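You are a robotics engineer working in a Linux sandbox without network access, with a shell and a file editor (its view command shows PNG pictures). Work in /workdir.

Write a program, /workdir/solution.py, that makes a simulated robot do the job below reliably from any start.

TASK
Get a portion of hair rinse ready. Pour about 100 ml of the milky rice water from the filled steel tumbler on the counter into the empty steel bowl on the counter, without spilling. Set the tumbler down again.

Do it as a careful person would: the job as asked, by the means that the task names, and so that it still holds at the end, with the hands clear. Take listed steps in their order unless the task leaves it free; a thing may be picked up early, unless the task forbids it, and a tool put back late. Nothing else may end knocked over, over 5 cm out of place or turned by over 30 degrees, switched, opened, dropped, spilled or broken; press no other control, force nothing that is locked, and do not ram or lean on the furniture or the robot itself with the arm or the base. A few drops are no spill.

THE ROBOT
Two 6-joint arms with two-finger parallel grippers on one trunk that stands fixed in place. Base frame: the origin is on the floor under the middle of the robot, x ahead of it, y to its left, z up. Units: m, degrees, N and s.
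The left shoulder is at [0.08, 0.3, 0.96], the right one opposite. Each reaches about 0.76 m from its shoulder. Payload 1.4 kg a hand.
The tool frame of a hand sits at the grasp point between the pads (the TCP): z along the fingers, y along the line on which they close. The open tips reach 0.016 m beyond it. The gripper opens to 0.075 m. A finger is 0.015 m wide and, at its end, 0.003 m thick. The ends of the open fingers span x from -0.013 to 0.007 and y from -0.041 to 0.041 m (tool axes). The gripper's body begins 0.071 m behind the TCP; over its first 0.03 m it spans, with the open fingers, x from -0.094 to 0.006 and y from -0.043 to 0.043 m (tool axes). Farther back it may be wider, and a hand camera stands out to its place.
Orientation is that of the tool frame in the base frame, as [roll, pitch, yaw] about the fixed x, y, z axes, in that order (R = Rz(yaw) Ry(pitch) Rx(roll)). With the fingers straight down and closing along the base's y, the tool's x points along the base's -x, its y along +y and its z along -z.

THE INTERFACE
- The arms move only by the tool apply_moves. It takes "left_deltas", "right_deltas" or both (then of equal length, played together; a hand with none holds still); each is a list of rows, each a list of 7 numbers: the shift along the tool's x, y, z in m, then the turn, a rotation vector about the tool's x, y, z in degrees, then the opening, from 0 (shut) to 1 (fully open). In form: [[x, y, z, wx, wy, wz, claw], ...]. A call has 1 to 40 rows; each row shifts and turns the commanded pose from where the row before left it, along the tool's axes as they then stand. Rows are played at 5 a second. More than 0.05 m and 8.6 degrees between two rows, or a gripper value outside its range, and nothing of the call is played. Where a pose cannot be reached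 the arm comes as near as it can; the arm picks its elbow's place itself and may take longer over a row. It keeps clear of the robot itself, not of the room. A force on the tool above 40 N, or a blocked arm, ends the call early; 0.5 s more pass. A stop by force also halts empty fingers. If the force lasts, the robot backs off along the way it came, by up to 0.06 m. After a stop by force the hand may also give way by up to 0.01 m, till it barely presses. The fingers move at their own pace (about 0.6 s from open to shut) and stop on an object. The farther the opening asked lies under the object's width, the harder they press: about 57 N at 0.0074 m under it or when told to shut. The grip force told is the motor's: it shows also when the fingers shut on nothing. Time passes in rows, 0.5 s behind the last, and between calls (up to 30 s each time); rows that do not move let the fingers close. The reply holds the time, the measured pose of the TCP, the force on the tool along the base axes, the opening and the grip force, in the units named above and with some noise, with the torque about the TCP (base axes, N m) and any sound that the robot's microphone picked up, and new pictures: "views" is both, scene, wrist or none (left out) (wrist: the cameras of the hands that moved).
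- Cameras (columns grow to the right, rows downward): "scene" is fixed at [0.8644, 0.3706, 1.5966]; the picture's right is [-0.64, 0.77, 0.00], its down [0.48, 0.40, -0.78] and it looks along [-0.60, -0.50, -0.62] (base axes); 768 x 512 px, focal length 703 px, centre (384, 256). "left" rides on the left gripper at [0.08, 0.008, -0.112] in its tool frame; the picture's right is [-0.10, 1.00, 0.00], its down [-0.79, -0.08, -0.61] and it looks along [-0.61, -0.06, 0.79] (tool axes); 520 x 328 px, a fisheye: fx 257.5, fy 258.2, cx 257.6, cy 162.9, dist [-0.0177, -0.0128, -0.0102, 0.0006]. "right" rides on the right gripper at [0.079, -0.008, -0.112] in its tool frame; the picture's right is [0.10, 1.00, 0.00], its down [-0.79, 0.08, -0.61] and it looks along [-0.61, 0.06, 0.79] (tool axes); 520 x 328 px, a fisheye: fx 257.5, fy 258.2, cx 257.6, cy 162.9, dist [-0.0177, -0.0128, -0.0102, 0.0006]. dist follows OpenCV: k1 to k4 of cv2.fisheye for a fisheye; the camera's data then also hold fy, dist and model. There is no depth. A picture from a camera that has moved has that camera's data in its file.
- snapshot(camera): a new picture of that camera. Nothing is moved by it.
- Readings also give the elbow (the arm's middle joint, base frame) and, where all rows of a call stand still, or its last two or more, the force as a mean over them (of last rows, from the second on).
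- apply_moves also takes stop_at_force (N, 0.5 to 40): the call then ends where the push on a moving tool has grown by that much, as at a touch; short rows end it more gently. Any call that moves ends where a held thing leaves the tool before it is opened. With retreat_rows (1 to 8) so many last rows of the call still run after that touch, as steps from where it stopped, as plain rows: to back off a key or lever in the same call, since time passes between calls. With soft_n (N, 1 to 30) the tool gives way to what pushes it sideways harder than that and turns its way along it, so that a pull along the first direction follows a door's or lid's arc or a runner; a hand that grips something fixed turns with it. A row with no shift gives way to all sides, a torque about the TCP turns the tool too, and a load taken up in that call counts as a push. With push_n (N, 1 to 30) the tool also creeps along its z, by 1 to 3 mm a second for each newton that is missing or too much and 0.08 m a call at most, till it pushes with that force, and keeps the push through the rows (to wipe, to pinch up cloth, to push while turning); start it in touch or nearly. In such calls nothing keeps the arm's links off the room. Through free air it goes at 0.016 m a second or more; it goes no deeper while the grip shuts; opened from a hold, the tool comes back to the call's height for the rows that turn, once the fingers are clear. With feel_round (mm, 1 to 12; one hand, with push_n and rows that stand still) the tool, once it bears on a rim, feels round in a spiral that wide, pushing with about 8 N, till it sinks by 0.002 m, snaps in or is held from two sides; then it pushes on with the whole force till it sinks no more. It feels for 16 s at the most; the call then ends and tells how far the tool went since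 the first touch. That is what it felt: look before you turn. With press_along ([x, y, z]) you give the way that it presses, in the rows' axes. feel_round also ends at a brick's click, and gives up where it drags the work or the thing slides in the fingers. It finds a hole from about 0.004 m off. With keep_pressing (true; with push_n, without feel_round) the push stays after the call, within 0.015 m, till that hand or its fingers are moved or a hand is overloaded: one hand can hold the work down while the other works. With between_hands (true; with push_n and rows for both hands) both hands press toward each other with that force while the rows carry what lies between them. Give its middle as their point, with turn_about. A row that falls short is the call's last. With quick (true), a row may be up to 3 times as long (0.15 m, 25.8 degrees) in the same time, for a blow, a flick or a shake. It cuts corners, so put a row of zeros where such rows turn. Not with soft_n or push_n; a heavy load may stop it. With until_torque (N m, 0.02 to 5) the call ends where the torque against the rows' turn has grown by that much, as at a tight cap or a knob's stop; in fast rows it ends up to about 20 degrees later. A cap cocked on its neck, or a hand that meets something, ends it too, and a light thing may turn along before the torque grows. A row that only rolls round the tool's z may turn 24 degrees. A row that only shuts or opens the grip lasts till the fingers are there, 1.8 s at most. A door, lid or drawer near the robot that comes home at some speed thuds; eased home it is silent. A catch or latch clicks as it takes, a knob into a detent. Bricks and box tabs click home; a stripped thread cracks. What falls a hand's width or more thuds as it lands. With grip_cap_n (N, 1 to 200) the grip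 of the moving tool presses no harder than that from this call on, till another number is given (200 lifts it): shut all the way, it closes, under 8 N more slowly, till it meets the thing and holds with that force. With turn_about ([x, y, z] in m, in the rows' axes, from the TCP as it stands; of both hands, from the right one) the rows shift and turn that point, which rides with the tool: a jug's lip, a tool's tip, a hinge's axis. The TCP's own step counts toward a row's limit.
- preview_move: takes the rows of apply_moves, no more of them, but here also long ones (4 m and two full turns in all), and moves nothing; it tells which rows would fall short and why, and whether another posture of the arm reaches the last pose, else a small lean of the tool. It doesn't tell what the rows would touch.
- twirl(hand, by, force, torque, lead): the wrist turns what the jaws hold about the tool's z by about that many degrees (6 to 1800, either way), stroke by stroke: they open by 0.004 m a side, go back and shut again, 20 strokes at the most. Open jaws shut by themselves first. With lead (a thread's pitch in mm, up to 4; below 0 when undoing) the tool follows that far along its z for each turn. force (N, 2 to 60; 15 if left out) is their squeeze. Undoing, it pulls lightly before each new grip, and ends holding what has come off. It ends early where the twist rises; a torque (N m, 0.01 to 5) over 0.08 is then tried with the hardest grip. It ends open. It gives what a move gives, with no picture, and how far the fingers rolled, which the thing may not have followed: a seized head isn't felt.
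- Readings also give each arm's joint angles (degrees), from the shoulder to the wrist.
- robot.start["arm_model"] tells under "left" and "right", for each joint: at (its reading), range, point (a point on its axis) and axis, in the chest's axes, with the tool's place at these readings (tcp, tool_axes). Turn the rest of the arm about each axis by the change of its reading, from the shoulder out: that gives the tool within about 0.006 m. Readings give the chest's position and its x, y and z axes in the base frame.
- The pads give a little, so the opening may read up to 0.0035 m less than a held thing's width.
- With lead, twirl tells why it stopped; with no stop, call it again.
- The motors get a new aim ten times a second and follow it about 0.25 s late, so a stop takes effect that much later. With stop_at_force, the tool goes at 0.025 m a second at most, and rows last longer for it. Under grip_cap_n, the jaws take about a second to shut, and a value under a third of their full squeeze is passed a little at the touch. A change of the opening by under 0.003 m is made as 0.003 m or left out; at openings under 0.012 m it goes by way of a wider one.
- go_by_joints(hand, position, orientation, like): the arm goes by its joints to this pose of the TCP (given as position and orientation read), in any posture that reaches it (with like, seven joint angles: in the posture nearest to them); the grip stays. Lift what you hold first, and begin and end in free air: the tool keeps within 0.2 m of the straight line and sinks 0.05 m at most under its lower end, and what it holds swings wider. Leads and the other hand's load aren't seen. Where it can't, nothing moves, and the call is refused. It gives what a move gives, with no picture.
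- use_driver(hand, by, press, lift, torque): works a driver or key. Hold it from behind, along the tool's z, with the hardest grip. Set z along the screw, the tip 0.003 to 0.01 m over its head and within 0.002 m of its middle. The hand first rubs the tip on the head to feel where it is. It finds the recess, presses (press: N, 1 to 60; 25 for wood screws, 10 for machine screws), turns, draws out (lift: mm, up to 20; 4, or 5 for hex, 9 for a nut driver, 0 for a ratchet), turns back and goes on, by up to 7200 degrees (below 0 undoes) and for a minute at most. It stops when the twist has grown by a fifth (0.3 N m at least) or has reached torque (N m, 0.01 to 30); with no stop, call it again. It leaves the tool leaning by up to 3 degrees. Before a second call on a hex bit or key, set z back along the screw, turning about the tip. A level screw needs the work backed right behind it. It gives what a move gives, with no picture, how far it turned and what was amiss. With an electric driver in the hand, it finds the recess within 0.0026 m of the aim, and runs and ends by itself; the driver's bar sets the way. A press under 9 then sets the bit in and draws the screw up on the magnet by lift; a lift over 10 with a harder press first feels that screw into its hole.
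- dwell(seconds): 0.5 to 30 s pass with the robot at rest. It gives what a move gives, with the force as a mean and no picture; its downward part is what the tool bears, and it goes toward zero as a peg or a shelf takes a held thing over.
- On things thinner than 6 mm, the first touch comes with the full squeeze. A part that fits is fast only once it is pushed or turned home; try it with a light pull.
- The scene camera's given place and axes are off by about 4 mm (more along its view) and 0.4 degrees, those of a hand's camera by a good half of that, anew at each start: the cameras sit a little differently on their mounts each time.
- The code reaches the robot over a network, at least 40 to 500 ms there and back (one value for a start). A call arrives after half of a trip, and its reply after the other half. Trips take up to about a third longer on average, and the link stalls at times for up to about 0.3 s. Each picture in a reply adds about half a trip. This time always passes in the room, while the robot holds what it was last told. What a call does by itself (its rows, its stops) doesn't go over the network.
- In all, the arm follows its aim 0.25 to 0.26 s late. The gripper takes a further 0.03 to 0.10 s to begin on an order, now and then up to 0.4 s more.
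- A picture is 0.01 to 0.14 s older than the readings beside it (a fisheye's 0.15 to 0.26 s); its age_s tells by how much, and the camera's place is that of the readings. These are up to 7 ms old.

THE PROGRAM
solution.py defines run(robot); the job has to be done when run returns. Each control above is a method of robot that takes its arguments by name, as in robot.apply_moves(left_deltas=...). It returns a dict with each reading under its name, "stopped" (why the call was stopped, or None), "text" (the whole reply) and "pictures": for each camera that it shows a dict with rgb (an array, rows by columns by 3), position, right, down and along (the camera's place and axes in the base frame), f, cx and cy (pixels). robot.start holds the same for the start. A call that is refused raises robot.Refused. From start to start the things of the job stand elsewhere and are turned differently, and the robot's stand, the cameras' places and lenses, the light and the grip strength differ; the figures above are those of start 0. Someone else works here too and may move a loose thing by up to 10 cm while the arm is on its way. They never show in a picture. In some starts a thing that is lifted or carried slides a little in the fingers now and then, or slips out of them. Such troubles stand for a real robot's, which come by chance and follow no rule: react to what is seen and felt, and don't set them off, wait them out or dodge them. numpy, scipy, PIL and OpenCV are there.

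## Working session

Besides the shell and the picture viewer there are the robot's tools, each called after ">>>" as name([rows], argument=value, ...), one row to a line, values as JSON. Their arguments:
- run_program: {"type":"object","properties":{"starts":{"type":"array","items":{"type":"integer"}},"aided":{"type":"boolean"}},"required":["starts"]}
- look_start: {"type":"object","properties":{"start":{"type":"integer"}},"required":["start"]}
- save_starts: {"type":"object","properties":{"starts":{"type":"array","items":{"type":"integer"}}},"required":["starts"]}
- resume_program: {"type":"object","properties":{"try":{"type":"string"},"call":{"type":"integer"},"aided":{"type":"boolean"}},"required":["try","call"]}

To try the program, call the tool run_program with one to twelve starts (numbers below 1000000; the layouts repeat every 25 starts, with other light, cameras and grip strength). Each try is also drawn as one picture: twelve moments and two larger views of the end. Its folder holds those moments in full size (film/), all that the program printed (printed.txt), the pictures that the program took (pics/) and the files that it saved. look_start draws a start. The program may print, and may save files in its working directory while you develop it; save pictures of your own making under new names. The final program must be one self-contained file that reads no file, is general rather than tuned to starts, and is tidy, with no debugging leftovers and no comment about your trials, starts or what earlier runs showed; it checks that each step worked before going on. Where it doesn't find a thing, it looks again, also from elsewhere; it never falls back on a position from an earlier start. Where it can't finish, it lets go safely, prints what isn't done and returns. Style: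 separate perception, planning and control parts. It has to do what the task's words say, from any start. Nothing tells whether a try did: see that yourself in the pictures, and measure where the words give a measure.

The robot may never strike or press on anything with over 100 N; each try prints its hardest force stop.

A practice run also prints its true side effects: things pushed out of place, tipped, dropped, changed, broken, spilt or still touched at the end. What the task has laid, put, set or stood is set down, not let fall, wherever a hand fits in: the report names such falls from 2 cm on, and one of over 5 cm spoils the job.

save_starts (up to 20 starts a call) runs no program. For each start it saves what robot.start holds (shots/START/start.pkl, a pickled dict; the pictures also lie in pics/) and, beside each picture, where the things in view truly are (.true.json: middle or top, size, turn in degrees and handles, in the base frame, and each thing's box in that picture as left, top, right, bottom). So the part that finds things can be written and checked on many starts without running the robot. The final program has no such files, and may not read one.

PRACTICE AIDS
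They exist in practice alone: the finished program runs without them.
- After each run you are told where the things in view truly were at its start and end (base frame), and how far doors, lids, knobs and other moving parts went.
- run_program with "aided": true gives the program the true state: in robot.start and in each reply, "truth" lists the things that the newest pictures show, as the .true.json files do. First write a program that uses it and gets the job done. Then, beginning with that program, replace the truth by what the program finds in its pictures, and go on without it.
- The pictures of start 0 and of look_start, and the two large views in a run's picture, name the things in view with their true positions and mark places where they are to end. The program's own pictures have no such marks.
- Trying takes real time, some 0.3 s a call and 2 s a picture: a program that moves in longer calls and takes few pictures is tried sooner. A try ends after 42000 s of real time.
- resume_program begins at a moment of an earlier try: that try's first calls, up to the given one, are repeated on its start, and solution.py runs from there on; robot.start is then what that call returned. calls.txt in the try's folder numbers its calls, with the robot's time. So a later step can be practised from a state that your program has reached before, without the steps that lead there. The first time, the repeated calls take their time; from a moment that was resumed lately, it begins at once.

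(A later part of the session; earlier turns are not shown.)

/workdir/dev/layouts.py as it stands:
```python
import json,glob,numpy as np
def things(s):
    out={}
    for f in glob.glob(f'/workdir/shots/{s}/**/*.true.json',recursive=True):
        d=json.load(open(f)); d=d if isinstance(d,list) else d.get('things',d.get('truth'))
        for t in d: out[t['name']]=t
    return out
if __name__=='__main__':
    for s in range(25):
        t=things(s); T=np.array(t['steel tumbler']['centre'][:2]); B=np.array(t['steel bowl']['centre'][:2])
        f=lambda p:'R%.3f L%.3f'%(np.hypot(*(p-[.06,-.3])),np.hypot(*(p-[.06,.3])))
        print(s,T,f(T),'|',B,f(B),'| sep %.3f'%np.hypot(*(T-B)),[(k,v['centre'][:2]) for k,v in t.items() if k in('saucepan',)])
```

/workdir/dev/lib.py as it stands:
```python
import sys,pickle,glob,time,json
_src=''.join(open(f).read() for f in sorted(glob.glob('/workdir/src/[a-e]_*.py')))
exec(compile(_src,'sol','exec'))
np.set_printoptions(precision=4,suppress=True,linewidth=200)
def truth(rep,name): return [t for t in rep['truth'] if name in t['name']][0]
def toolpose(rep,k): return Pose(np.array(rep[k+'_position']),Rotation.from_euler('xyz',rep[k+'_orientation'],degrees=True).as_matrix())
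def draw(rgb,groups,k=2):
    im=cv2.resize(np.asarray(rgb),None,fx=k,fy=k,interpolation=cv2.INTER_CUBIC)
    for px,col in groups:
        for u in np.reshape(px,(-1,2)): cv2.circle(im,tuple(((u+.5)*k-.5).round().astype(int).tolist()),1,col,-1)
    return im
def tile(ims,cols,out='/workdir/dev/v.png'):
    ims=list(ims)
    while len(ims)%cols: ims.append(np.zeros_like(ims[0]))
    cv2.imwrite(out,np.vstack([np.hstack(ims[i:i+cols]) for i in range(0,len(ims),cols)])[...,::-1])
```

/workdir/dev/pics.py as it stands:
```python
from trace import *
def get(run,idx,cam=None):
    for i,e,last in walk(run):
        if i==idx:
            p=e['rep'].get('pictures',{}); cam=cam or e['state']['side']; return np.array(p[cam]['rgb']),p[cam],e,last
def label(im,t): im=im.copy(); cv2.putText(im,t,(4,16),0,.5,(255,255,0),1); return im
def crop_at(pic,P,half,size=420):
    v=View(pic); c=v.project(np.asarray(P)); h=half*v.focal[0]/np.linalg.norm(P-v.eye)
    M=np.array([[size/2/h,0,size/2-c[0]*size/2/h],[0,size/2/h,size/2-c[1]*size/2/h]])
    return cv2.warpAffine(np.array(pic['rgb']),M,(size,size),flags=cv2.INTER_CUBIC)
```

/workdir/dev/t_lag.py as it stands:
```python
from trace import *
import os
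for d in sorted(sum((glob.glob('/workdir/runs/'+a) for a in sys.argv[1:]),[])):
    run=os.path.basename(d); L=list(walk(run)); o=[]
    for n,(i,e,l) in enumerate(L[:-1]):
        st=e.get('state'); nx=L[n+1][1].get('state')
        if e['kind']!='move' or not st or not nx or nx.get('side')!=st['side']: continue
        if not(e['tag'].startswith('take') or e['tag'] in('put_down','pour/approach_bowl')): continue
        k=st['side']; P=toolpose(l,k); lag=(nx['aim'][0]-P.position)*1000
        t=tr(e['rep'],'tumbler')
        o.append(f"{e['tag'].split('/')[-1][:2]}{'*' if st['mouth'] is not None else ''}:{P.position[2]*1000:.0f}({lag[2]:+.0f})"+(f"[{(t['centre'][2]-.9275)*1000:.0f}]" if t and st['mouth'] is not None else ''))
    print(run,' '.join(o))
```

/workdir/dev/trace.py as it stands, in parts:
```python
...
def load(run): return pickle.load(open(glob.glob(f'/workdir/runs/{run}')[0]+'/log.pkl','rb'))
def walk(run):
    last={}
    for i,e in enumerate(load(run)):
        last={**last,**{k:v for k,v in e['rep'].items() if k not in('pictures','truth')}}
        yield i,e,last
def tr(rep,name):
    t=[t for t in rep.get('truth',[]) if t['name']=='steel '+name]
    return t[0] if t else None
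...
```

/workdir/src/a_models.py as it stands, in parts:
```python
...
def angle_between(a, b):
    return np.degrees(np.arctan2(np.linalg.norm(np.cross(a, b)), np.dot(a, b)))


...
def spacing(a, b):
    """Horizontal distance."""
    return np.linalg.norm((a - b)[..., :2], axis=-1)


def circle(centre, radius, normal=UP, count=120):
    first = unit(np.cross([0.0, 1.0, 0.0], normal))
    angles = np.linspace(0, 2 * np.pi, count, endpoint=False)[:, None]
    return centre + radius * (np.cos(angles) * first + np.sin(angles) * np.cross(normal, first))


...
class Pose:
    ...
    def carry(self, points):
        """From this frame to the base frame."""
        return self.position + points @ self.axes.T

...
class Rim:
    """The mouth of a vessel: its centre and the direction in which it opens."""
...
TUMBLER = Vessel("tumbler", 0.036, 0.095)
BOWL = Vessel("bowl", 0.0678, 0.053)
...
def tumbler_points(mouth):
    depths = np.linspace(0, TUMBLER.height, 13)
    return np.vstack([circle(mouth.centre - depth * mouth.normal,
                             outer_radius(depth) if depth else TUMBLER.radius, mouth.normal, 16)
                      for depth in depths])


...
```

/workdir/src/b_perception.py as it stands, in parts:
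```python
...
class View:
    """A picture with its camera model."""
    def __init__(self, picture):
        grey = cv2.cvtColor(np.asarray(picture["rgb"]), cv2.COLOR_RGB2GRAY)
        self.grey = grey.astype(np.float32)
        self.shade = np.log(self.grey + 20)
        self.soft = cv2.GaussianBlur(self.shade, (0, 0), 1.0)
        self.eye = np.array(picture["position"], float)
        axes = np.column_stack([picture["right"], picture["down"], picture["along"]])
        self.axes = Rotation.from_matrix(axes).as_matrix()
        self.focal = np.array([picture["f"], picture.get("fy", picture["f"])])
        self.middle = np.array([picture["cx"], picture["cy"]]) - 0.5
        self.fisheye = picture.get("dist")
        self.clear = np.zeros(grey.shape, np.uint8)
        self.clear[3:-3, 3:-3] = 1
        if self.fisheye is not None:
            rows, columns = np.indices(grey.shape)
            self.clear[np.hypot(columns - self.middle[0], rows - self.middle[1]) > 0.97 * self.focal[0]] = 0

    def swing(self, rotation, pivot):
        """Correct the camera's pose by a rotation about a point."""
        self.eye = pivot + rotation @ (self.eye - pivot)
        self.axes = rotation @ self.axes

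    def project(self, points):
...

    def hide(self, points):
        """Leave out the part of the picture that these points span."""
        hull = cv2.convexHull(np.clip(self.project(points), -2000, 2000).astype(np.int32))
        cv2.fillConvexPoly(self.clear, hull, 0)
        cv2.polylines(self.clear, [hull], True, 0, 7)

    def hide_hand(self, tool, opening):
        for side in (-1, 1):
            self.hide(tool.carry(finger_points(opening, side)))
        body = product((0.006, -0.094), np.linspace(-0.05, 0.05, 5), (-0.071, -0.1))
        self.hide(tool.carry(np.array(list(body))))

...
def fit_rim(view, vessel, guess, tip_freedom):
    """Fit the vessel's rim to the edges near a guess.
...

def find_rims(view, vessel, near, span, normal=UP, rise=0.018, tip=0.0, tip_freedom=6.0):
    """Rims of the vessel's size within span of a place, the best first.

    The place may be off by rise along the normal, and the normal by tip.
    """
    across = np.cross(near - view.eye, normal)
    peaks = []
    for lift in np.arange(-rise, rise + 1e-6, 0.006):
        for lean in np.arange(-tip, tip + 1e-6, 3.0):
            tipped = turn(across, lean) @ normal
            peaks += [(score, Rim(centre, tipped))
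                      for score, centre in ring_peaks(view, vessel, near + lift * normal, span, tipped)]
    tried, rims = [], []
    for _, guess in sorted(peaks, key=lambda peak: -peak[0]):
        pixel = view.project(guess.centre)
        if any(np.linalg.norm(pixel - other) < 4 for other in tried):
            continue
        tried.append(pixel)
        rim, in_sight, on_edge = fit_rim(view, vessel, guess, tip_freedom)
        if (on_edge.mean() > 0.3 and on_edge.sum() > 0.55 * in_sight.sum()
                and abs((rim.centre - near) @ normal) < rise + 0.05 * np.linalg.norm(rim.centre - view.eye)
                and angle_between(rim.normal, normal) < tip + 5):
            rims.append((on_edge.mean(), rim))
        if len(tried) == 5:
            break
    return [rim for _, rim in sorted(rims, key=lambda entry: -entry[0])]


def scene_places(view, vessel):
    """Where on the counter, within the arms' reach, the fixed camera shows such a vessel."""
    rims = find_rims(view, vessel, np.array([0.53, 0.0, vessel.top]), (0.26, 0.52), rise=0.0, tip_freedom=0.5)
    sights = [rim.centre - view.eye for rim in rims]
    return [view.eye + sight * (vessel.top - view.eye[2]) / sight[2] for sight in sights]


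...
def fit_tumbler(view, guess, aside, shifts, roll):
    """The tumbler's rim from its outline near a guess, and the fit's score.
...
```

```bash
cd /workdir/dev && python3 t_sum.py '011*'; python3 t_lag.py '011*'; cat t_gauge.py; python3 trace.py 011_start24 0 32
```

```text
011_start11 held [131.0, 28.0] l aim 72.4 read 72.4 true 72 byTilt 99 byGauge 103 rel [ 2.  4. -4.] [63.1, 65.8, 63.1] []
011_start13 held [131.0, 36.0] l aim 72.2 read 72.7 true 71 byTilt 95 byGauge 95 rel [ 7. -2. -2.] [64.0] []
011_start14 held [131.0, 25.0] l aim 72.2 read 72.1 true 74 byTilt 106 byGauge 106 rel [-1. -3.  6.] [63.8] []
011_start2 held [133.0, 29.0] l aim 71.7 read 72.0 true 72 byTilt 101 byGauge 104 rel [-1. -5.  7.] [63.8, 63.5] []
011_start21 held [129.0, 30.0] l aim 72.9 read 73.5 true 72 byTilt 97 byGauge 99 rel [2. 3. 0.] [62.9, 62.6] []
011_start22 held [134.0, 32.0] l aim 71.5 read 72.0 true 71 byTilt 98 byGauge 102 rel [ 3.  1. -7.] [63.8] []
011_start23 held [127.0, 24.0] r aim 73.5 read 73.9 true 75 byTilt 105 byGauge 103 rel [-2. -4.  1.] [64.7] []
011_start24 held [] [] ['A step failed: no liquid line shows in the tumbler.', 'A step failed: no liquid line shows in the tumbler.', 'A step failed: no liquid line shows in the tumbler.', 'A step failed: no liquid line shows in the tumbler.', 'A step failed: no liquid line shows in the tumbler.', 'A step failed: no liquid line shows in the tumbler.', 'A step failed: no liquid line shows in the tumbler.', 'A step failed: no liquid line shows in the tumbler.', 'A step failed: no liquid line shows in the tumbler.', 'A step failed: no liquid line shows in the tumbler.', 'Not done: no liquid line shows in the tumbler. About 0 ml of 100 are known to be in the bowl.']
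011_start11 ta:1048(+5) ta:957(-7) ta:937(-1) ta:943(-1) ta:944(-3) ta:943(-3) gr:943(-3) ta*:947(+28)[3] pu*:988(+16)[4] pu*:987(+6)[3] pu*:986(-16)[3] ta:1037(+7) ta:950(-9) ta:924(-1) ta:937(-5) ta:933(-5) ta:932(-5) gr:933(-5) ta*:935(+27)[2] ap*:1033(+20)[103] ap*:1038(+14)[107] ap*:1018(+13)[85] pu*:963(+11)[29] pu*:963(+5)[30] pu*:950(-0)[16]
011_start13 ta:1036(-1) ta:934(-4) ta:922(-3) ta:917(+3) ta:923(+3) ta:922(+3) gr:923(+2) ta*:943(+18)[20] ap*:1012(+15)[87] ap*:1018(+13)[95] ap*:1006(+14)[83] pu*:952(+2)[29] pu*:947(+2)[24] pu*:934(+2)[11]
011_start14 ta:1058(+5) ta:965(-6) ta:947(-1) ta:954(-3) ta:952(-4) ta:951(-3) gr:951(-4) ta*:954(+29)[2] ap*:1053(+14)[105] ap*:1028(+30)[81] ap*:1032(+34)[85] pu*:987(+12)[34] pu*:979(+10)[27] pu*:970(+3)[18]
011_start2 ta:1038(+4) ta:945(-6) ta:925(-0) ta:933(-2) ta:932(-3) ta:933(-5) gr:934(-6) ta*:936(+27)[2] pu*:969(+23)[33] pu*:968(+14)[33] pu*:950(+10)[15] ta:1039(+8) ta:951(-9) ta:928(-2) ta:937(-5) ta:935(-6) ta:935(-7) gr:934(-6) ta*:938(+26)[3] ap*:1022(+20)[87] ap*:1028(+13)[97] ap*:1020(+13)[91] pu*:965(+12)[30] pu*:967(+5)[32] pu*:954(-1)[19]
011_start21 ta:1040(+3) ta:945(-6) ta:922(+2) ta:934(-2) ta:930(-2) ta:932(-3) gr:932(-3) ta*:938(+26)[5] ap*:1032(+12)[99] ap*:1024(+12)[93] ap*:1014(+14)[83] pu*:952(+13)[19] pu*:958(+12)[25] pu*:954(+1)[22]
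011_start22 ta:1031(+5) ta:941(-8) ta:920(-2) ta:928(-4) ta:926(-4) ta:926(-5) gr:927(-5) ta*:929(+28)[2] pu*:976(+9)[48] pu*:951(+11)[23] pu*:940(+12)[12] ta:1039(-7) ta:937(-8) ta:916(-4) ta:922(-5) ta:921(-5) ta:922(-6) gr:921(-6) ta*:927(+24)[5] ap*:1008(+21)[91] ap*:1018(+14)[99] ap*:1008(+12)[87] pu*:963(+1)[41] pu*:944(+4)[21] pu*:939(-1)[17]
011_start23 ta:1041(+6) ta:945(-6) ta:923(+2) ta:934(-0) ta:933(-2) ta:931(-2) gr:932(-3) ta*:936(+27)[5] ap*:1026(+15)[91] ap*:1023(+12)[89] ap*:1018(+14)[85] pu*:960(+18)[28] pu*:965(+9)[33] pu*:950(+2)[18]
011_start24 
from pics import *
import os
def gauges(run):
    """yield (index, view, rim, group) for each gauge picture"""
    L=list(walk(run)); grp=0; prev=False
    for n,(i,e,l) in enumerate(L):
        g=e['tag'].startswith('gauge')
        if g and not prev: grp+=1
        prev=g
        if e['tag']=='gauge/inspect' and e['kind']=='snap':
            st=e['state']; k=st['side']; P=toolpose(l,k); P=Pose(P.position,st['lean']@P.axes)
            v=View(e['rep']['pictures'][k]); v.swing(st['lean'],P.position); v.hide_hand(P,l[k+'_width']); v.rgb=np.array(e['rep']['pictures'][k]['rgb'])
            tg=np.r_[st['places']['tumbler'][:2],.975]
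            r=find_rims(v,TUMBLER,tg,.045,tip=6.) or find_rims(v,TUMBLER,tg,.13,tip=6.)
            if r: yield i,v,r[0],grp
if __name__=='__main__':
    rows=[]
    for d in sorted(sum((glob.glob('/workdir/runs/'+a) for a in sys.argv[1:]),[])):
        run=os.path.basename(d); ims=[]; tot={}; o=run
        for i,v,r,g in gauges(run):
            ev=liquid_line_evidence(v,r); dd,q=liquid_depth([ev]); tot[g]=tot.get(g,[])+[ev]; D,Q=liquid_depth(tot[g])
            el=np.degrees(np.arcsin(unit(v.eye-r.centre)@r.normal))
            o+=f' | g{g} e{el:.0f} {dd*1000:.1f}({q:.1f})>{D*1000:.1f}({Q:.1f})'
            c=v.project(r.centre); h=.046*v.focal[0]/np.linalg.norm(r.centre-v.eye); S=240
            M=np.array([[S/2/h,0,S/2-c[0]*S/2/h],[0,S/2/h,S/2-c[1]*S/2/h]]); im=cv2.warpAffine(v.rgb,M,(S,S),flags=cv2.INTER_CUBIC)
            to=v.eye-r.centre; away=-unit(to-(to@r.normal)*r.normal)
            for u in v.project(r.centre-dd*r.normal+inner_radius(dd)*(turn(r.normal,np.array([-50.,-25,25,50]))@away)): cv2.circle(im,tuple((M@[*u,1]).round().astype(int).tolist()),1,(255,0,0),-1)
            ims.append(label(im,f'{run[4:]} g{g} {dd*1000:.1f}'))
        print(o); ims=ims[:7]
        rows+=ims+[np.zeros_like(ims[0])]*(7-len(ims))
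    tile(rows,7)
7 19s inspect r [ 443  -19 1052] w75.0 Fz2 T [0.473, -0.349, 0.928] 0 dB [1 2 0]
8 19s inspect r [ 443  -19 1052] w75.0 Fz2 T [0.473, -0.349, 0.928] 0 dB [1 2 0]
9 27s gauge/inspect r [ 648 -419 1072] w75.0 Fz-3 T [0.473, -0.349, 0.928] 0 dB [  3 -12 -10]
10 27s gauge/inspect r [ 648 -419 1072] w75.0 Fz-3 T [0.473, -0.349, 0.928] 0 dB [  3 -12 -10]
11 35s gauge/inspect r [ 676 -401 1055] w75.0 Fz2 T [0.473, -0.349, 0.928] 0 dB [  3 -12 -10]
12 35s gauge/inspect r [ 676 -401 1055] w75.0 Fz2 T [0.473, -0.349, 0.928] 0 dB [  3 -12 -10]
13 44s gauge/inspect r [ 732 -447 1080] w75.0 Fz1 T [0.473, -0.349, 0.928] 0 dB [  3 -12 -10]
14 44s gauge/inspect r [ 732 -447 1080] w75.0 Fz1 T [0.473, -0.349, 0.928] 0 dB [  3 -12 -10]
15 54s gauge/inspect r [ 744 -398 1073] w75.0 Fz-3 T [0.473, -0.349, 0.928] 0 dB [  3 -12 -10]
16 55s gauge/inspect r [ 747 -399 1072] w75.0 Fz-0 T [0.473, -0.349, 0.928] 0 dB [  3 -12 -10]
17 55s gauge/inspect r [ 747 -399 1072] w75.0 Fz-0 T [0.473, -0.349, 0.928] 0 dB [  3 -12 -10]
18 58s gauge/inspect r [ 749 -396 1076] w75.0 Fz2 T [0.473, -0.349, 0.928] 0 dB [  3 -12 -10]
19 58s gauge/inspect r [ 749 -396 1076] w75.0 Fz2 T [0.473, -0.349, 0.928] 0 dB [  3 -12 -10]
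20 65s inspect r [ 442   -7 1053] w75.0 Fz-3 T [0.473, -0.349, 0.928] 0 dB [  3 -12 -10]
21 65s inspect r [ 442   -7 1053] w75.0 Fz-3 T [0.473, -0.349, 0.928] 0 dB [  3 -12 -10]
22 70s gauge/inspect r [ 680 -413 1071] w75.0 Fz0 T [0.473, -0.349, 0.928] 0 dB [  3 -12 -11]
23 70s gauge/inspect r [ 680 -413 1071] w75.0 Fz0 T [0.473, -0.349, 0.928] 0 dB [  3 -12 -11]
24 79s gauge/inspect r [ 733 -454 1061] w75.0 Fz0 T [0.473, -0.349, 0.928] 0 dB [  3 -12 -11]
25 79s gauge/inspect r [ 733 -454 1061] w75.0 Fz0 T [0.473, -0.349, 0.928] 0 dB [  3 -12 -11]
26 88s gauge/inspect r [ 743 -415 1053] w75.0 Fz-0 T [0.473, -0.349, 0.928] 0 dB [  3 -12 -11]
27 88s gauge/inspect r [ 743 -415 1053] w75.0 Fz-0 T [0.473, -0.349, 0.928] 0 dB [  3 -12 -11]
28 92s gauge/inspect r [ 746 -392 1062] w75.0 Fz-1 T [0.473, -0.349, 0.928] 0 dB [  3 -12 -11]
29 92s gauge/inspect r [ 746 -392 1062] w75.0 Fz-1 T [0.473, -0.349, 0.928] 0 dB [  3 -12 -11]
30 98s inspect r [ 442   -7 1052] w75.0 Fz-0 T [0.473, -0.349, 0.928] 0 dB [  3 -12 -11]
31 98s inspect r [ 442   -7 1052] w75.0 Fz-0 T [0.473, -0.349, 0.928] 0 dB [  3 -12 -11]
32 104s gauge/inspect r [ 684 -413 1067] w75.0 Fz-3 T [0.473, -0.349, 0.928] 0 dB [  3 -12 -11]
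```

```bash
cd /workdir/dev && python3 trace.py 011_start11 14 45; cat > t_24.py <<'E'
from pics import *
ims=[]
for i,e,l in walk('011_start24'):
    if i<12 and e['kind']=='snap': print(i,e['tag'],e['state'].get('places'))
rgb,p,e,last=get('011_start24',5,'scene'); v=View(p); print(scene_places(v,TUMBLER),scene_places(v,BOWL))
a=cv2.resize(rgb,(1040,693))
b=np.hstack([label(get('011_start24',i)[0],str(i)) for i in (10,14)])
cv2.imwrite('v.png',np.vstack([a,b])[...,::-1])
E
python3 t_24.py
```

```text
14 36s gauge/inspect r [ 613 -212 1060] w75.0 Fz1 T [0.586, -0.221, 0.928] 0 dB [  9  -6 -13]
15 42s take r [ 523 -225 1048] w75.0 Fz0 T [0.586, -0.221, 0.928] 0 dB [  9  -6 -13]
16 42s take r [ 523 -225 1048] w75.0 Fz0 T [0.586, -0.221, 0.928] 0 dB [  9  -6 -13]
17 42s take/bowl_has_moved/scan_scene r [ 523 -225 1048] w75.0 Fz0 T [0.586, -0.221, 0.928] 0 dB [  9  -6 -13]
18 46s take r [ 529 -226  957] w75.0 Fz3 T [0.586, -0.221, 0.928] 0 dB [  9  -6 -13]
19 46s take r [ 529 -226  957] w75.0 Fz3 T [0.586, -0.221, 0.928] 0 dB [  9  -6 -13]
20 48s take r [ 540 -226  937] w75.0 Fz1 T [0.586, -0.221, 0.928] 0 dB [  9  -6 -13]
21 49s take r [ 562 -223  943] w75.0 Fz-0 T [0.586, -0.221, 0.928] 0 dB [  9  -6 -13]
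22 50s take r [ 578 -221  944] w75.0 Fz0 T [0.586, -0.221, 0.928] 0 dB [  9  -6 -13]
23 52s take r [ 588 -219  943] w75.0 Fz0 T [0.586, -0.221, 0.928] 0 dB [  9  -6 -13]
24 54s take/grip r [ 588 -219  943] w63.1 Fz-0 T [0.586, -0.221, 0.928] 0 dB [  9  -6 -13]
25 56s take r [ 586 -220  947] w63.1 Fz-6 tilt 2.4 true 3 dpos [ -3  -2 -13] dB [  9  -6 -13]
26 60s put_down r [583 -62 988] w65.8 Fz-4 tilt 2.1 true 9 dpos [  7  -9 -53] dB [  9  -6 -13]
27 62s put_down r [581 -58 987] w65.8 Fz-1 tilt 1.5 true 9 dpos [  6 -10 -46] dB [  9  -6 -13]
28 63s put_down r [585 -55 986] w65.8 Fz2 tilt 3.0 true 8 dpos [  6 -10 -45] dB [  9  -6 -13]
29 64s put_down/lower_onto_counter r [586 -55 986] w65.8 Fz5 tilt 3.5 true 7 dpos [  5 -11 -44] dB [  9  -6 -13]
30 66s put_down/lower_onto_counter r [587 -53 985] w65.8 Fz4 tilt 4.3 true 6 dpos [  5 -11 -44] dB [  9  -6 -13]
31 67s put_down/lower_onto_counter r [587 -53 985] w65.8 Fz2 tilt 4.3 true 6 dpos [  5 -11 -44] dB [  9  -6 -13]
32 69s put_down/grip r [586 -54 983] w75.0 Fz2 T [0.594, -0.065, 0.929] 4 dB [  9  -6 -13]
33 72s put_down/back_away r [ 528  -79 1030] w75.0 Fz-3 T [0.591, -0.063, 0.928] 0 dB [  9  -6 -13]
34 77s inspect r [ 537  117 1068] w75.0 Fz-3 T [0.591, -0.063, 0.928] 0 dB [  9  -6 -13]
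35 77s inspect r [ 537  117 1068] w75.0 Fz-3 T [0.591, -0.063, 0.928] 0 dB [  9  -6 -13]
36 80s inspect r [ 574  -82 1066] w75.0 Fz-2 T [0.591, -0.063, 0.928] 0 dB [  7  -7 -11]
37 80s inspect r [ 574  -82 1066] w75.0 Fz-2 T [0.591, -0.063, 0.928] 0 dB [  7  -7 -11]
38 86s use r [ 289 -460 1099] w75.0 Fz-3 T [0.591, -0.063, 0.928] 0 dB [  7  -7 -11]
39 92s inspect l [ 561  -45 1069] w75.0 Fz-2 T [0.591, -0.063, 0.928] 0 dB [  7  -7 -11]
40 92s inspect l [ 561  -45 1069] w75.0 Fz-2 T [0.591, -0.063, 0.928] 0 dB [  7  -7 -11]
41 97s take l [ 539  -33 1037] w75.0 Fz1 T [0.591, -0.063, 0.928] 0 dB [  7  -7 -11]
42 97s take l [ 539  -33 1037] w75.0 Fz1 T [0.591, -0.063, 0.928] 0 dB [  7  -7 -11]
43 97s take/bowl_has_moved/scan_scene l [ 539  -33 1037] w75.0 Fz1 T [0.591, -0.063, 0.928] 0 dB [  7  -7 -11]
44 101s take l [538 -28 950] w75.0 Fz1 T [0.591, -0.063, 0.928] 0 dB [  7  -7 -11]
45 101s take l [538 -28 950] w75.0 Fz1 T [0.591, -0.063, 0.928] 0 dB [  7  -7 -11]
5 seek/scan_scene None
6 seek/scan_scene None
8 inspect {'bowl': array([0.5024, 0.0417, 0.933 ]), 'tumbler': array([ 0.6743, -0.4371,  0.975 ])}
10 gauge/inspect {'bowl': array([0.5003, 0.0559, 0.9429]), 'tumbler': array([ 0.6743, -0.4371,  0.975 ])}
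[array([ 0.6743, -0.4371,  0.975 ])] [array([0.5024, 0.0417, 0.933 ])]
```

View /workdir/dev/v.png

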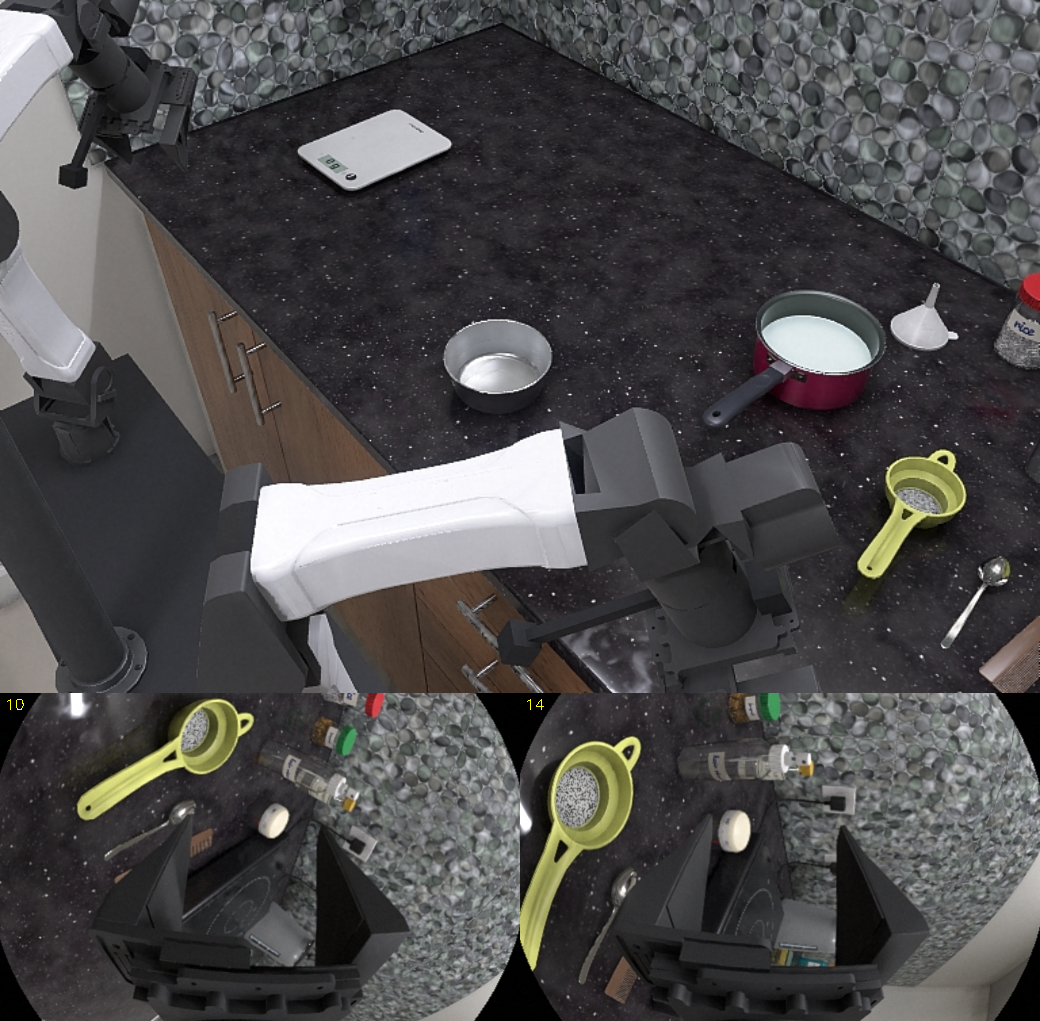

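```bash
cd /workdir/dev && python3 t_sum.py '007*' '008*' '010*' 2>&1 | sed -E 's/held.*rel (None|\[[^]]*\])//' | cut -c1-200; cat > t_held.py <<'E'
from pics import *
import os
for d in sorted(sum((glob.glob('/workdir/runs/'+a) for a in sys.argv[1:]),[])):
    run=os.path.basename(d); o=run
    for i,e,l in walk(run):
        st=e.get('state')
        if e['kind']=='snap' and e['tag'].endswith('see_bowl'):
            k=st['side']; P=toolpose(l,k); P=Pose(P.position,st['lean']@P.axes)
            v=View(e['rep']['pictures'][k]); v.swing(st['lean'],P.position); v.hide_hand(P,l[k+'_width'])
            ex=Rim(P.carry(st['mouth'][0]),P.axes@st['mouth'][1])
            seen,sc=fit_tumbler(v,ex,P.axes[:,1],(.004,.003,.008),4.)
            ex2=Rim(ex.centre+.03*ex.normal,ex.normal); s2,sc2=fit_tumbler(v,ex2,P.axes[:,1],(.004,.003,.008),4.)
            o+=f' | {sc:.2f} ax{(seen.centre-ex.centre)@ex.normal*1000:.0f} r{angle_between(seen.normal,ex.normal):.0f} (off {sc2:.2f} ax{(s2.centre-ex2.centre)@ex.normal*1000:.0f})'
    print(o)
E
python3 t_held.py '010*' '011*'
```

```text
007_start0  [64.4] []
007_start5  [62.2] []
007_start6  [62.7, 63.6] []
007_start7  [64.8, 62.6, 60.5, 58.8, 58.4, 57.4, 56.3] []
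007_start8  [63.8, 62.1, 60.5] []
007_start9  [63.2] []
008_start30  [63.6, 63.2, 64.8, 63.2, 62.4] ['Not done: the camera cannot be brought to look there. About 0 ml of 100 are known to be in the bowl.']
008_start5  [63.3] ['Not done: the tumbler does not show where it is looked for. About 0 ml of 100 are known to be in the bowl.']
008_start9  [63.2, 62.0, 64.0, 63.2, 60.8, 60.0] ['Not done: the camera cannot be brought to look there. About 0 ml of 100 are known to be in the bowl.']
010_start10  [63.3] []
010_start11  [63.8, 0.0, 63.3, 64.4, 63.0, 62.2, 61.5] ['A step failed: the tumbler slipped from the fingers.']
010_start12  [63.3] []
010_start13 held [] [] ['Not done: there is no way for the hand to its next place. About 0 ml of 100 are known to be in the bowl.']
010_start14  [63.6] ['A step failed: the tumbler does not show where it is looked for.']
010_start15  [63.7, 63.4] []
010_start16  [64.4, 64.0] []
010_start17  [62.9] []
010_start18  [64.1] ['A step failed: the bowl is no longer where it was.']
010_start19  [63.6, 63.2, 62.4] []
010_start10 | 0.76 ax0 r0 (off 0.35 ax-12) | 0.81 ax0 r0 (off 0.78 ax-30) | 0.76 ax0 r0 (off 0.33 ax-2)
010_start11 | 0.70 ax1 r0 (off 0.37 ax2) | 0.77 ax1 r0 (off 0.76 ax-29) | 0.75 ax2 r0 (off 0.70 ax-28)
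010_start12 | 0.68 ax4 r0 (off 0.67 ax-26) | 0.74 ax4 r1 (off 0.74 ax-26) | 0.74 ax3 r1 (off 0.68 ax-26)
010_start13
010_start14 | 0.68 ax7 r1 (off 0.42 ax-6) | 0.77 ax5 r0 (off 0.75 ax-23) | 0.69 ax7 r1 (off 0.41 ax-8)
010_start15 | 0.82 ax4 r2 (off 0.80 ax-26) | 0.83 ax4 r0 (off 0.80 ax-26) | 0.76 ax4 r0 (off 0.75 ax-26)
010_start16 | 0.76 ax1 r1 (off 0.39 ax-16) | 0.69 ax1 r0 (off 0.41 ax-14) | 0.72 ax1 r0 (off 0.39 ax-9)
010_start17 | 0.83 ax2 r0 (off 0.43 ax3) | 0.80 ax2 r0 (off 0.44 ax-2) | 0.74 ax2 r0 (off 0.45 ax1)
010_start18 | 0.73 ax-2 r1 (off 0.34 ax-1) | 0.62 ax0 r1 (off 0.34 ax-12) | 0.65 ax0 r0 (off 0.32 ax-0)
010_start19 | 0.74 ax0 r1 (off 0.36 ax-6) | 0.75 ax0 r0 (off 0.40 ax3) | 0.75 ax-2 r1 (off 0.37 ax1)
011_start11 | 0.80 ax1 r0 (off 0.39 ax0) | 0.76 ax0 r1 (off 0.36 ax3) | 0.75 ax0 r0 (off 0.36 ax-2)
011_start13 | 0.72 ax-0 r0 (off 0.37 ax-13) | 0.73 ax-0 r0 (off 0.36 ax1) | 0.71 ax-1 r0 (off 0.38 ax-18)
011_start14 | 0.71 ax3 r2 (off 0.68 ax-26) | 0.72 ax4 r0 (off 0.71 ax-26) | 0.68 ax4 r0 (off 0.68 ax-26)
011_start2 | 0.77 ax3 r0 (off 0.77 ax-27) | 0.77 ax3 r0 (off 0.77 ax-27) | 0.77 ax3 r0 (off 0.76 ax-27)
011_start21 | 0.76 ax-1 r1 (off 0.35 ax0) | 0.77 ax-1 r0 (off 0.34 ax4) | 0.70 ax-1 r0 (off 0.32 ax4)
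011_start22 | 0.64 ax0 r1 (off 0.37 ax-16) | 0.63 ax-1 r0 (off 0.31 ax-2) | 0.62 ax-1 r0 (off 0.29 ax0)
011_start23 | 0.84 ax2 r1 (off 0.36 ax1) | 0.85 ax2 r0 (off 0.39 ax-11) | 0.79 ax2 r1 (off 0.37 ax-20)
011_start24
```

```bash
cd /workdir && python3 - <<'E'
def sub(f,a,b):
    s=open(f).read(); assert s.count(a)==1,(f,a,s.count(a)); open(f,'w').write(s.replace(a,b))
B='src/b_perception.py'
sub(B,'''        grey = cv2.cvtColor(np.asarray(picture["rgb"]), cv2.COLOR_RGB2GRAY)
''','''        rgb = np.asarray(picture["rgb"])
        grey = cv2.cvtColor(rgb, cv2.COLOR_RGB2GRAY)
        blurred = cv2.GaussianBlur(rgb.astype(np.float32), (0, 0), 1.5)
        self.chroma = np.ptp(blurred, axis=2) / (blurred.max(2) + 25)
''')
sub(B,'''    def hide(self, points):
        """Leave out the part of the picture that these points span."""
        hull = cv2.convexHull(np.clip(self.project(points), -2000, 2000).astype(np.int32))
        cv2.fillConvexPoly(self.clear, hull, 0)
        cv2.polylines(self.clear, [hull], True, 0, 7)
''','''    def region(self, points):
        """The part of the picture that these points span, as a mask."""
        hull = cv2.convexHull(np.clip(self.project(points), -2000, 2000).astype(np.int32))
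        return cv2.fillConvexPoly(np.zeros_like(self.clear), hull, 1) > 0

    def hide(self, points):
        self.clear[ndimage.binary_dilation(self.region(points), np.ones((3, 3)), 3)] = 0
''')
sub(B,'''def find_rims(view''','''def coloured_share(view, vessel, rim):
    """How much of a supposed vessel shows a colour, which steel does not."""
    foot = circle(rim.centre - vessel.height * rim.normal, 0.7 * vessel.radius, rim.normal)
    body = view.region(np.vstack([circle(rim.centre, vessel.radius, rim.normal), foot])) & (view.clear > 0)
    return np.sum(view.chroma[body] > 0.3) / max(body.sum(), 1)


def find_rims(view''')
E
cd dev; cat > t_col.py <<'E'
from pics import *
from layouts import things
import os
from multiprocessing import Pool
def scene(s):
    st=pickle.load(open(f'/workdir/shots/{s}/start.pkl','rb')); v=View(st['pictures']['scene']); t=things(s); out=[]
    for V in (TUMBLER,BOWL):
        for r in find_rims(v,V,np.array([.53,0,V.top]),(.26,.52),rise=0.,tip_freedom=.5):
            sight=r.centre-v.eye; p=v.eye+sight*(V.top-v.eye[2])/sight[2]
            out.append((spacing(p,np.array(t['steel '+V.name]['centre']))<.04,V.name,round(coloured_share(v,V,r),2),s,p[:2].round(2)))
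    return out
def hand(run):
    out=[]
    for i,e,l in walk(run):
        st=e.get('state')
        if e['kind']=='snap' and st and (e['tag'].endswith('inspect') or e['tag'].endswith('see_bowl')) and i<70:
            k=st['side']; P=toolpose(l,k); P=Pose(P.position,st['lean']@P.axes)
            v=View(e['rep']['pictures'][k]); v.swing(st['lean'],P.position); v.hide_hand(P,l[k+'_width'])
            V=TUMBLER if 'gauge' in e['tag'] else BOWL
            if st['mouth'] is not None: v.hide(tumbler_points(Rim(P.carry(st['mouth'][0]),P.axes@st['mouth'][1])))
            for r in find_rims(v,V,np.r_[st['places'][V.name][:2],V.top+.008],.045,rise=.024,tip=6.)[:1]:
                t=tr(e['rep'],V.name); out.append((t is not None and spacing(r.centre,np.array(t['centre']))<.05,V.name,round(coloured_share(v,V,r),2),run,i))
    return out
with Pool(8) as p:
    for res in (sum(p.map(scene,range(40)),[]),sum(p.map(hand,[os.path.basename(d) for d in glob.glob('/workdir/runs/01[01]*')]),[])):
        T=sorted([r for r in res if r[0]],key=lambda r:-r[2]); print(len(T),'true worst',T[:6]); print('false',[r[1:] for r in res if not r[0]])
E
nproc; time python3 t_col.py | sed 's/np.float64//g;s/np.True_//g;s/array//g'
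```

```text
2
80 true worst [(, 'tumbler', (0.0), 0, ([ 0.47, -0.14])), (, 'bowl', (0.0), 0, ([0.43, 0.02])), (, 'tumbler', (0.0), 1, ([0.44, 0.07])), (, 'bowl', (0.0), 1, ([0.46, 0.22])), (, 'tumbler', (0.0), 2, ([ 0.61, -0.16])), (, 'bowl', (0.0), 2, ([0.59, 0.17]))]
false [('tumbler', (0.55), 4, ([ 0.79, -0.41])), ('tumbler', (0.53), 16, ([ 0.69, -0.43])), ('tumbler', (0.56), 17, ([ 0.71, -0.4 ])), ('tumbler', (0.47), 19, ([ 0.69, -0.44])), ('tumbler', (0.56), 24, ([ 0.67, -0.44])), ('tumbler', (0.36), 30, ([ 0.74, -0.35])), ('bowl', (0.0), 34, ([ 0.73, -0.01])), ('tumbler', (0.39), 39, ([ 0.76, -0.36])), ('tumbler', (0.24), 39, ([ 0.76, -0.51]))]
167 true worst [(, 'bowl', (0.0), '011_start21', 8), (, 'tumbler', (0.0), '011_start21', 10), (, 'tumbler', (0.0), '011_start21', 12), (, 'tumbler', (0.0), '011_start21', 14), (, 'bowl', (0.0), '011_start21', 28), (, 'bowl', (0.0), '011_start21', 30)]
false [('tumbler', (0.56), '011_start24', 10), ('tumbler', (0.72), '011_start24', 12), ('tumbler', (0.6), '011_start24', 14), ('tumbler', (0.66), '011_start24', 17), ('tumbler', (0.64), '011_start24', 19), ('tumbler', (0.7), '011_start24', 23), ('tumbler', (0.62), '011_start24', 25), ('tumbler', (0.68), '011_start24', 27), ('tumbler', (0.65), '011_start24', 29), ('tumbler', (0.7), '011_start24', 33), ('tumbler', (0.62), '011_start24', 35), ('tumbler', (0.66), '011_start24', 38), ('tumbler', (0.64), '011_start24', 40), ('tumbler', (0.7), '011_start24', 44), ('tumbler', (0.63), '011_start24', 46), ('tumbler', (0.68), '011_start24', 48), ('tumbler', (0.65), '011_start24', 50), ('tumbler', (0.7), '011_start24', 54), ('tumbler', (0.63), '011_start24', 56), ('tumbler', (0.68), '011_start24', 58), ('tumbler', (0.65), '011_start24', 60), ('tumbler', (0.7), '011_start24', 64), ('tumbler',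 (0.62), '011_start24', 66), ('tumbler', (0.68), '011_start24', 68)]
real	1m21.382s
user	2m28.235s
sys	0m1.310s
```

```bash
cd /workdir/dev && cat > t_34.py <<'E'
from pics import *
st=pickle.load(open('/workdir/shots/34/start.pkl','rb')); p=st['pictures']['scene']; v=View(p)
rs=find_rims(v,BOWL,np.array([.53,0,BOWL.top]),(.26,.52),rise=0.,tip_freedom=.5)
for r in rs: print(r.centre, fit_rim(v,BOWL,r,.5)[2].mean())
cv2.imwrite('v.png',draw(p['rgb'],[(v.project(circle(r.centre,BOWL.radius,r.normal,30)),(255,0,0)) for r in rs],1.5)[...,::-1])
E
sed -i 's/fx=k,fy=k/fx=k,fy=k/' lib.py; python3 t_34.py
```

```text
[0.3903 0.2105 0.9361] 1.0
[ 0.727  -0.0004  0.9497] 0.3416666666666667
```

View /workdir/dev/v.png

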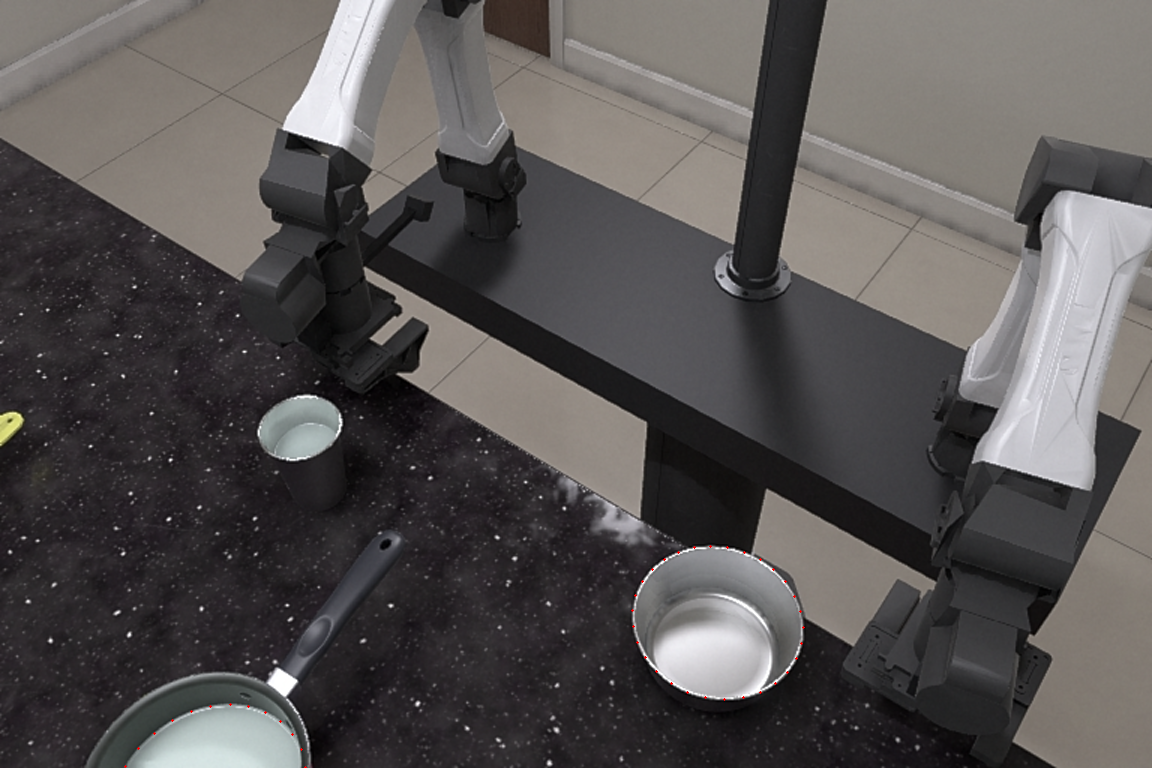

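```bash
cd /workdir/dev && cat layouts.py | head -20; cat > t_handle.py <<'E'
from pics import *
from layouts import things
st=pickle.load(open('/workdir/shots/34/start.pkl','rb')); p=st['pictures']['scene']; v=View(p)
def back(u,z):
    r=v.axes@np.r_[(np.array(u)-v.middle)/v.focal,1]; return v.eye+r*(z-v.eye[2])/r[2]
for z in(.94,.955,.97): print(z,back((394/1.5,533/1.5),z),back((283/1.5,682/1.5),z))
print({k:t['centre'] for k,t in things(34).items()})
E
python3 t_handle.py; grep -h -i -A8 '"name": "[^"]*pan' ../shots/*/pics/*.true.json | head -40
```

```text
import json,glob,numpy as np
def things(s):
    out={}
    for f in glob.glob(f'/workdir/shots/{s}/**/*.true.json',recursive=True):
        d=json.load(open(f)); d=d if isinstance(d,list) else d.get('things',d.get('truth'))
        for t in d: out[t['name']]=t
    return out
if __name__=='__main__':
    for s in range(25):
        t=things(s); T=np.array(t['steel tumbler']['centre'][:2]); B=np.array(t['steel bowl']['centre'][:2])
        f=lambda p:'R%.3f L%.3f'%(np.hypot(*(p-[.06,-.3])),np.hypot(*(p-[.06,.3])))
        print(s,T,f(T),'|',B,f(B),'| sep %.3f'%np.hypot(*(T-B)),[(k,v['centre'][:2]) for k,v in t.items() if k in('saucepan',)])
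0.94 [ 0.4855 -0.0501  0.94  ] [ 0.6348 -0.026   0.94  ]
0.955 [ 0.4917 -0.0418  0.955 ] [ 0.638  -0.0181  0.955 ]
0.97 [ 0.4978 -0.0335  0.97  ] [ 0.6411 -0.0103  0.97  ]
{'steel tumbler': [0.473, -0.17, 0.928], 'steel bowl': [0.395, 0.213, 0.906], 'top drawer unit drawer': [0.552, -0.225, 0.755], 'kitchen scale tare button': [0.606, 0.557, 0.899], 'second drawer unit drawer': [0.552, -0.225, 0.605], 'right pot cupboard door': [0.354, 0.251, 0.475]}
```

```bash
cd /workdir/dev && cat > t_handle.py <<'E'
from pics import *
from layouts import things
ims=[]
for s in range(25):
    t=things(s); T=np.r_[t['steel tumbler']['centre'][:2],.975]; B=np.r_[t['steel bowl']['centre'][:2],.933]
    if 'top drawer unit drawer' in t: D=np.array(t['top drawer unit drawer']['centre'][:2])
    elif 'kitchen scale tare button' in t: D=np.array(t['kitchen scale tare button']['centre'][:2])-[.054,.782]
    else: D=np.array(t['right pot cupboard door']['centre'][:2])+[.198,-.476]
    tip=np.r_[D+[-.054,.186],.955]; edge=D[0]-.229
    print(s,'T',(T[:2]-[edge,tip[1]]).round(3),'B',(B[:2]-[edge,tip[1]]).round(3),'tip x',round(tip[0]-edge,3),'edge',round(edge,3))
    st=pickle.load(open(f'/workdir/shots/{s}/start.pkl','rb')); p=st['pictures']['scene']
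    im=crop_at(p,tip,.16,220); cv2.circle(im,(110,110),3,(255,0,0),1); ims.append(label(im,str(s)))
tile(ims,5)
E
python3 t_handle.py
```

```text
0 T [ 0.093 -0.109] B [0.058 0.054] tip x 0.175 edge 0.373
1 T [0.066 0.107] B [0.081 0.26 ] tip x 0.175 edge 0.373
2 T [ 0.094 -0.02 ] B [0.074 0.31 ] tip x 0.175 edge 0.523
3 T [ 0.101 -0.148] B [0.095 0.136] tip x 0.175 edge 0.323
4 T [ 0.1   -0.112] B [0.104 0.215] tip x 0.175 edge 0.423
5 T [ 0.121 -0.101] B [0.241 0.081] tip x 0.175 edge 0.323
6 T [ 0.071 -0.161] B [0.081 0.061] tip x 0.175 edge 0.523
7 T [0.045 0.005] B [0.098 0.36 ] tip x 0.175 edge 0.473
8 T [0.052 0.04 ] B [0.072 0.188] tip x 0.175 edge 0.523
9 T [ 0.15  -0.131] B [0.072 0.252] tip x 0.175 edge 0.323
10 T [0.1   0.055] B [0.104 0.386] tip x 0.175 edge 0.423
11 T [ 0.063 -0.182] B [0.062 0.219] tip x 0.175 edge 0.523
12 T [ 0.039 -0.168] B [0.141 0.135] tip x 0.175 edge 0.473
13 T [0.038 0.17 ] B [0.078 0.335] tip x 0.175 edge 0.323
14 T [ 0.119 -0.027] B [0.307 0.222] tip x 0.175 edge 0.373
15 T [ 0.063 -0.249] B [0.071 0.132] tip x 0.175 edge 0.523
16 T [0.161 0.019] B [0.122 0.188] tip x 0.175 edge 0.323
17 T [ 0.258 -0.151] B [0.134 0.162] tip x 0.175 edge 0.373
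18 T [ 0.182 -0.322] B [0.085 0.012] tip x 0.175 edge 0.373
19 T [ 0.26  -0.148] B [0.143 0.08 ] tip x 0.175 edge 0.323
20 T [ 0.088 -0.087] B [0.078 0.162] tip x 0.175 edge 0.373
21 T [0.081 0.053] B [0.07  0.318] tip x 0.175 edge 0.373
22 T [0.183 0.044] B [0.149 0.266] tip x 0.175 edge 0.423
23 T [ 0.131 -0.069] B [0.093 0.291] tip x 0.175 edge 0.423
24 T [ 0.15 -0.31] B [0.18  0.083] tip x 0.175 edge 0.323
```

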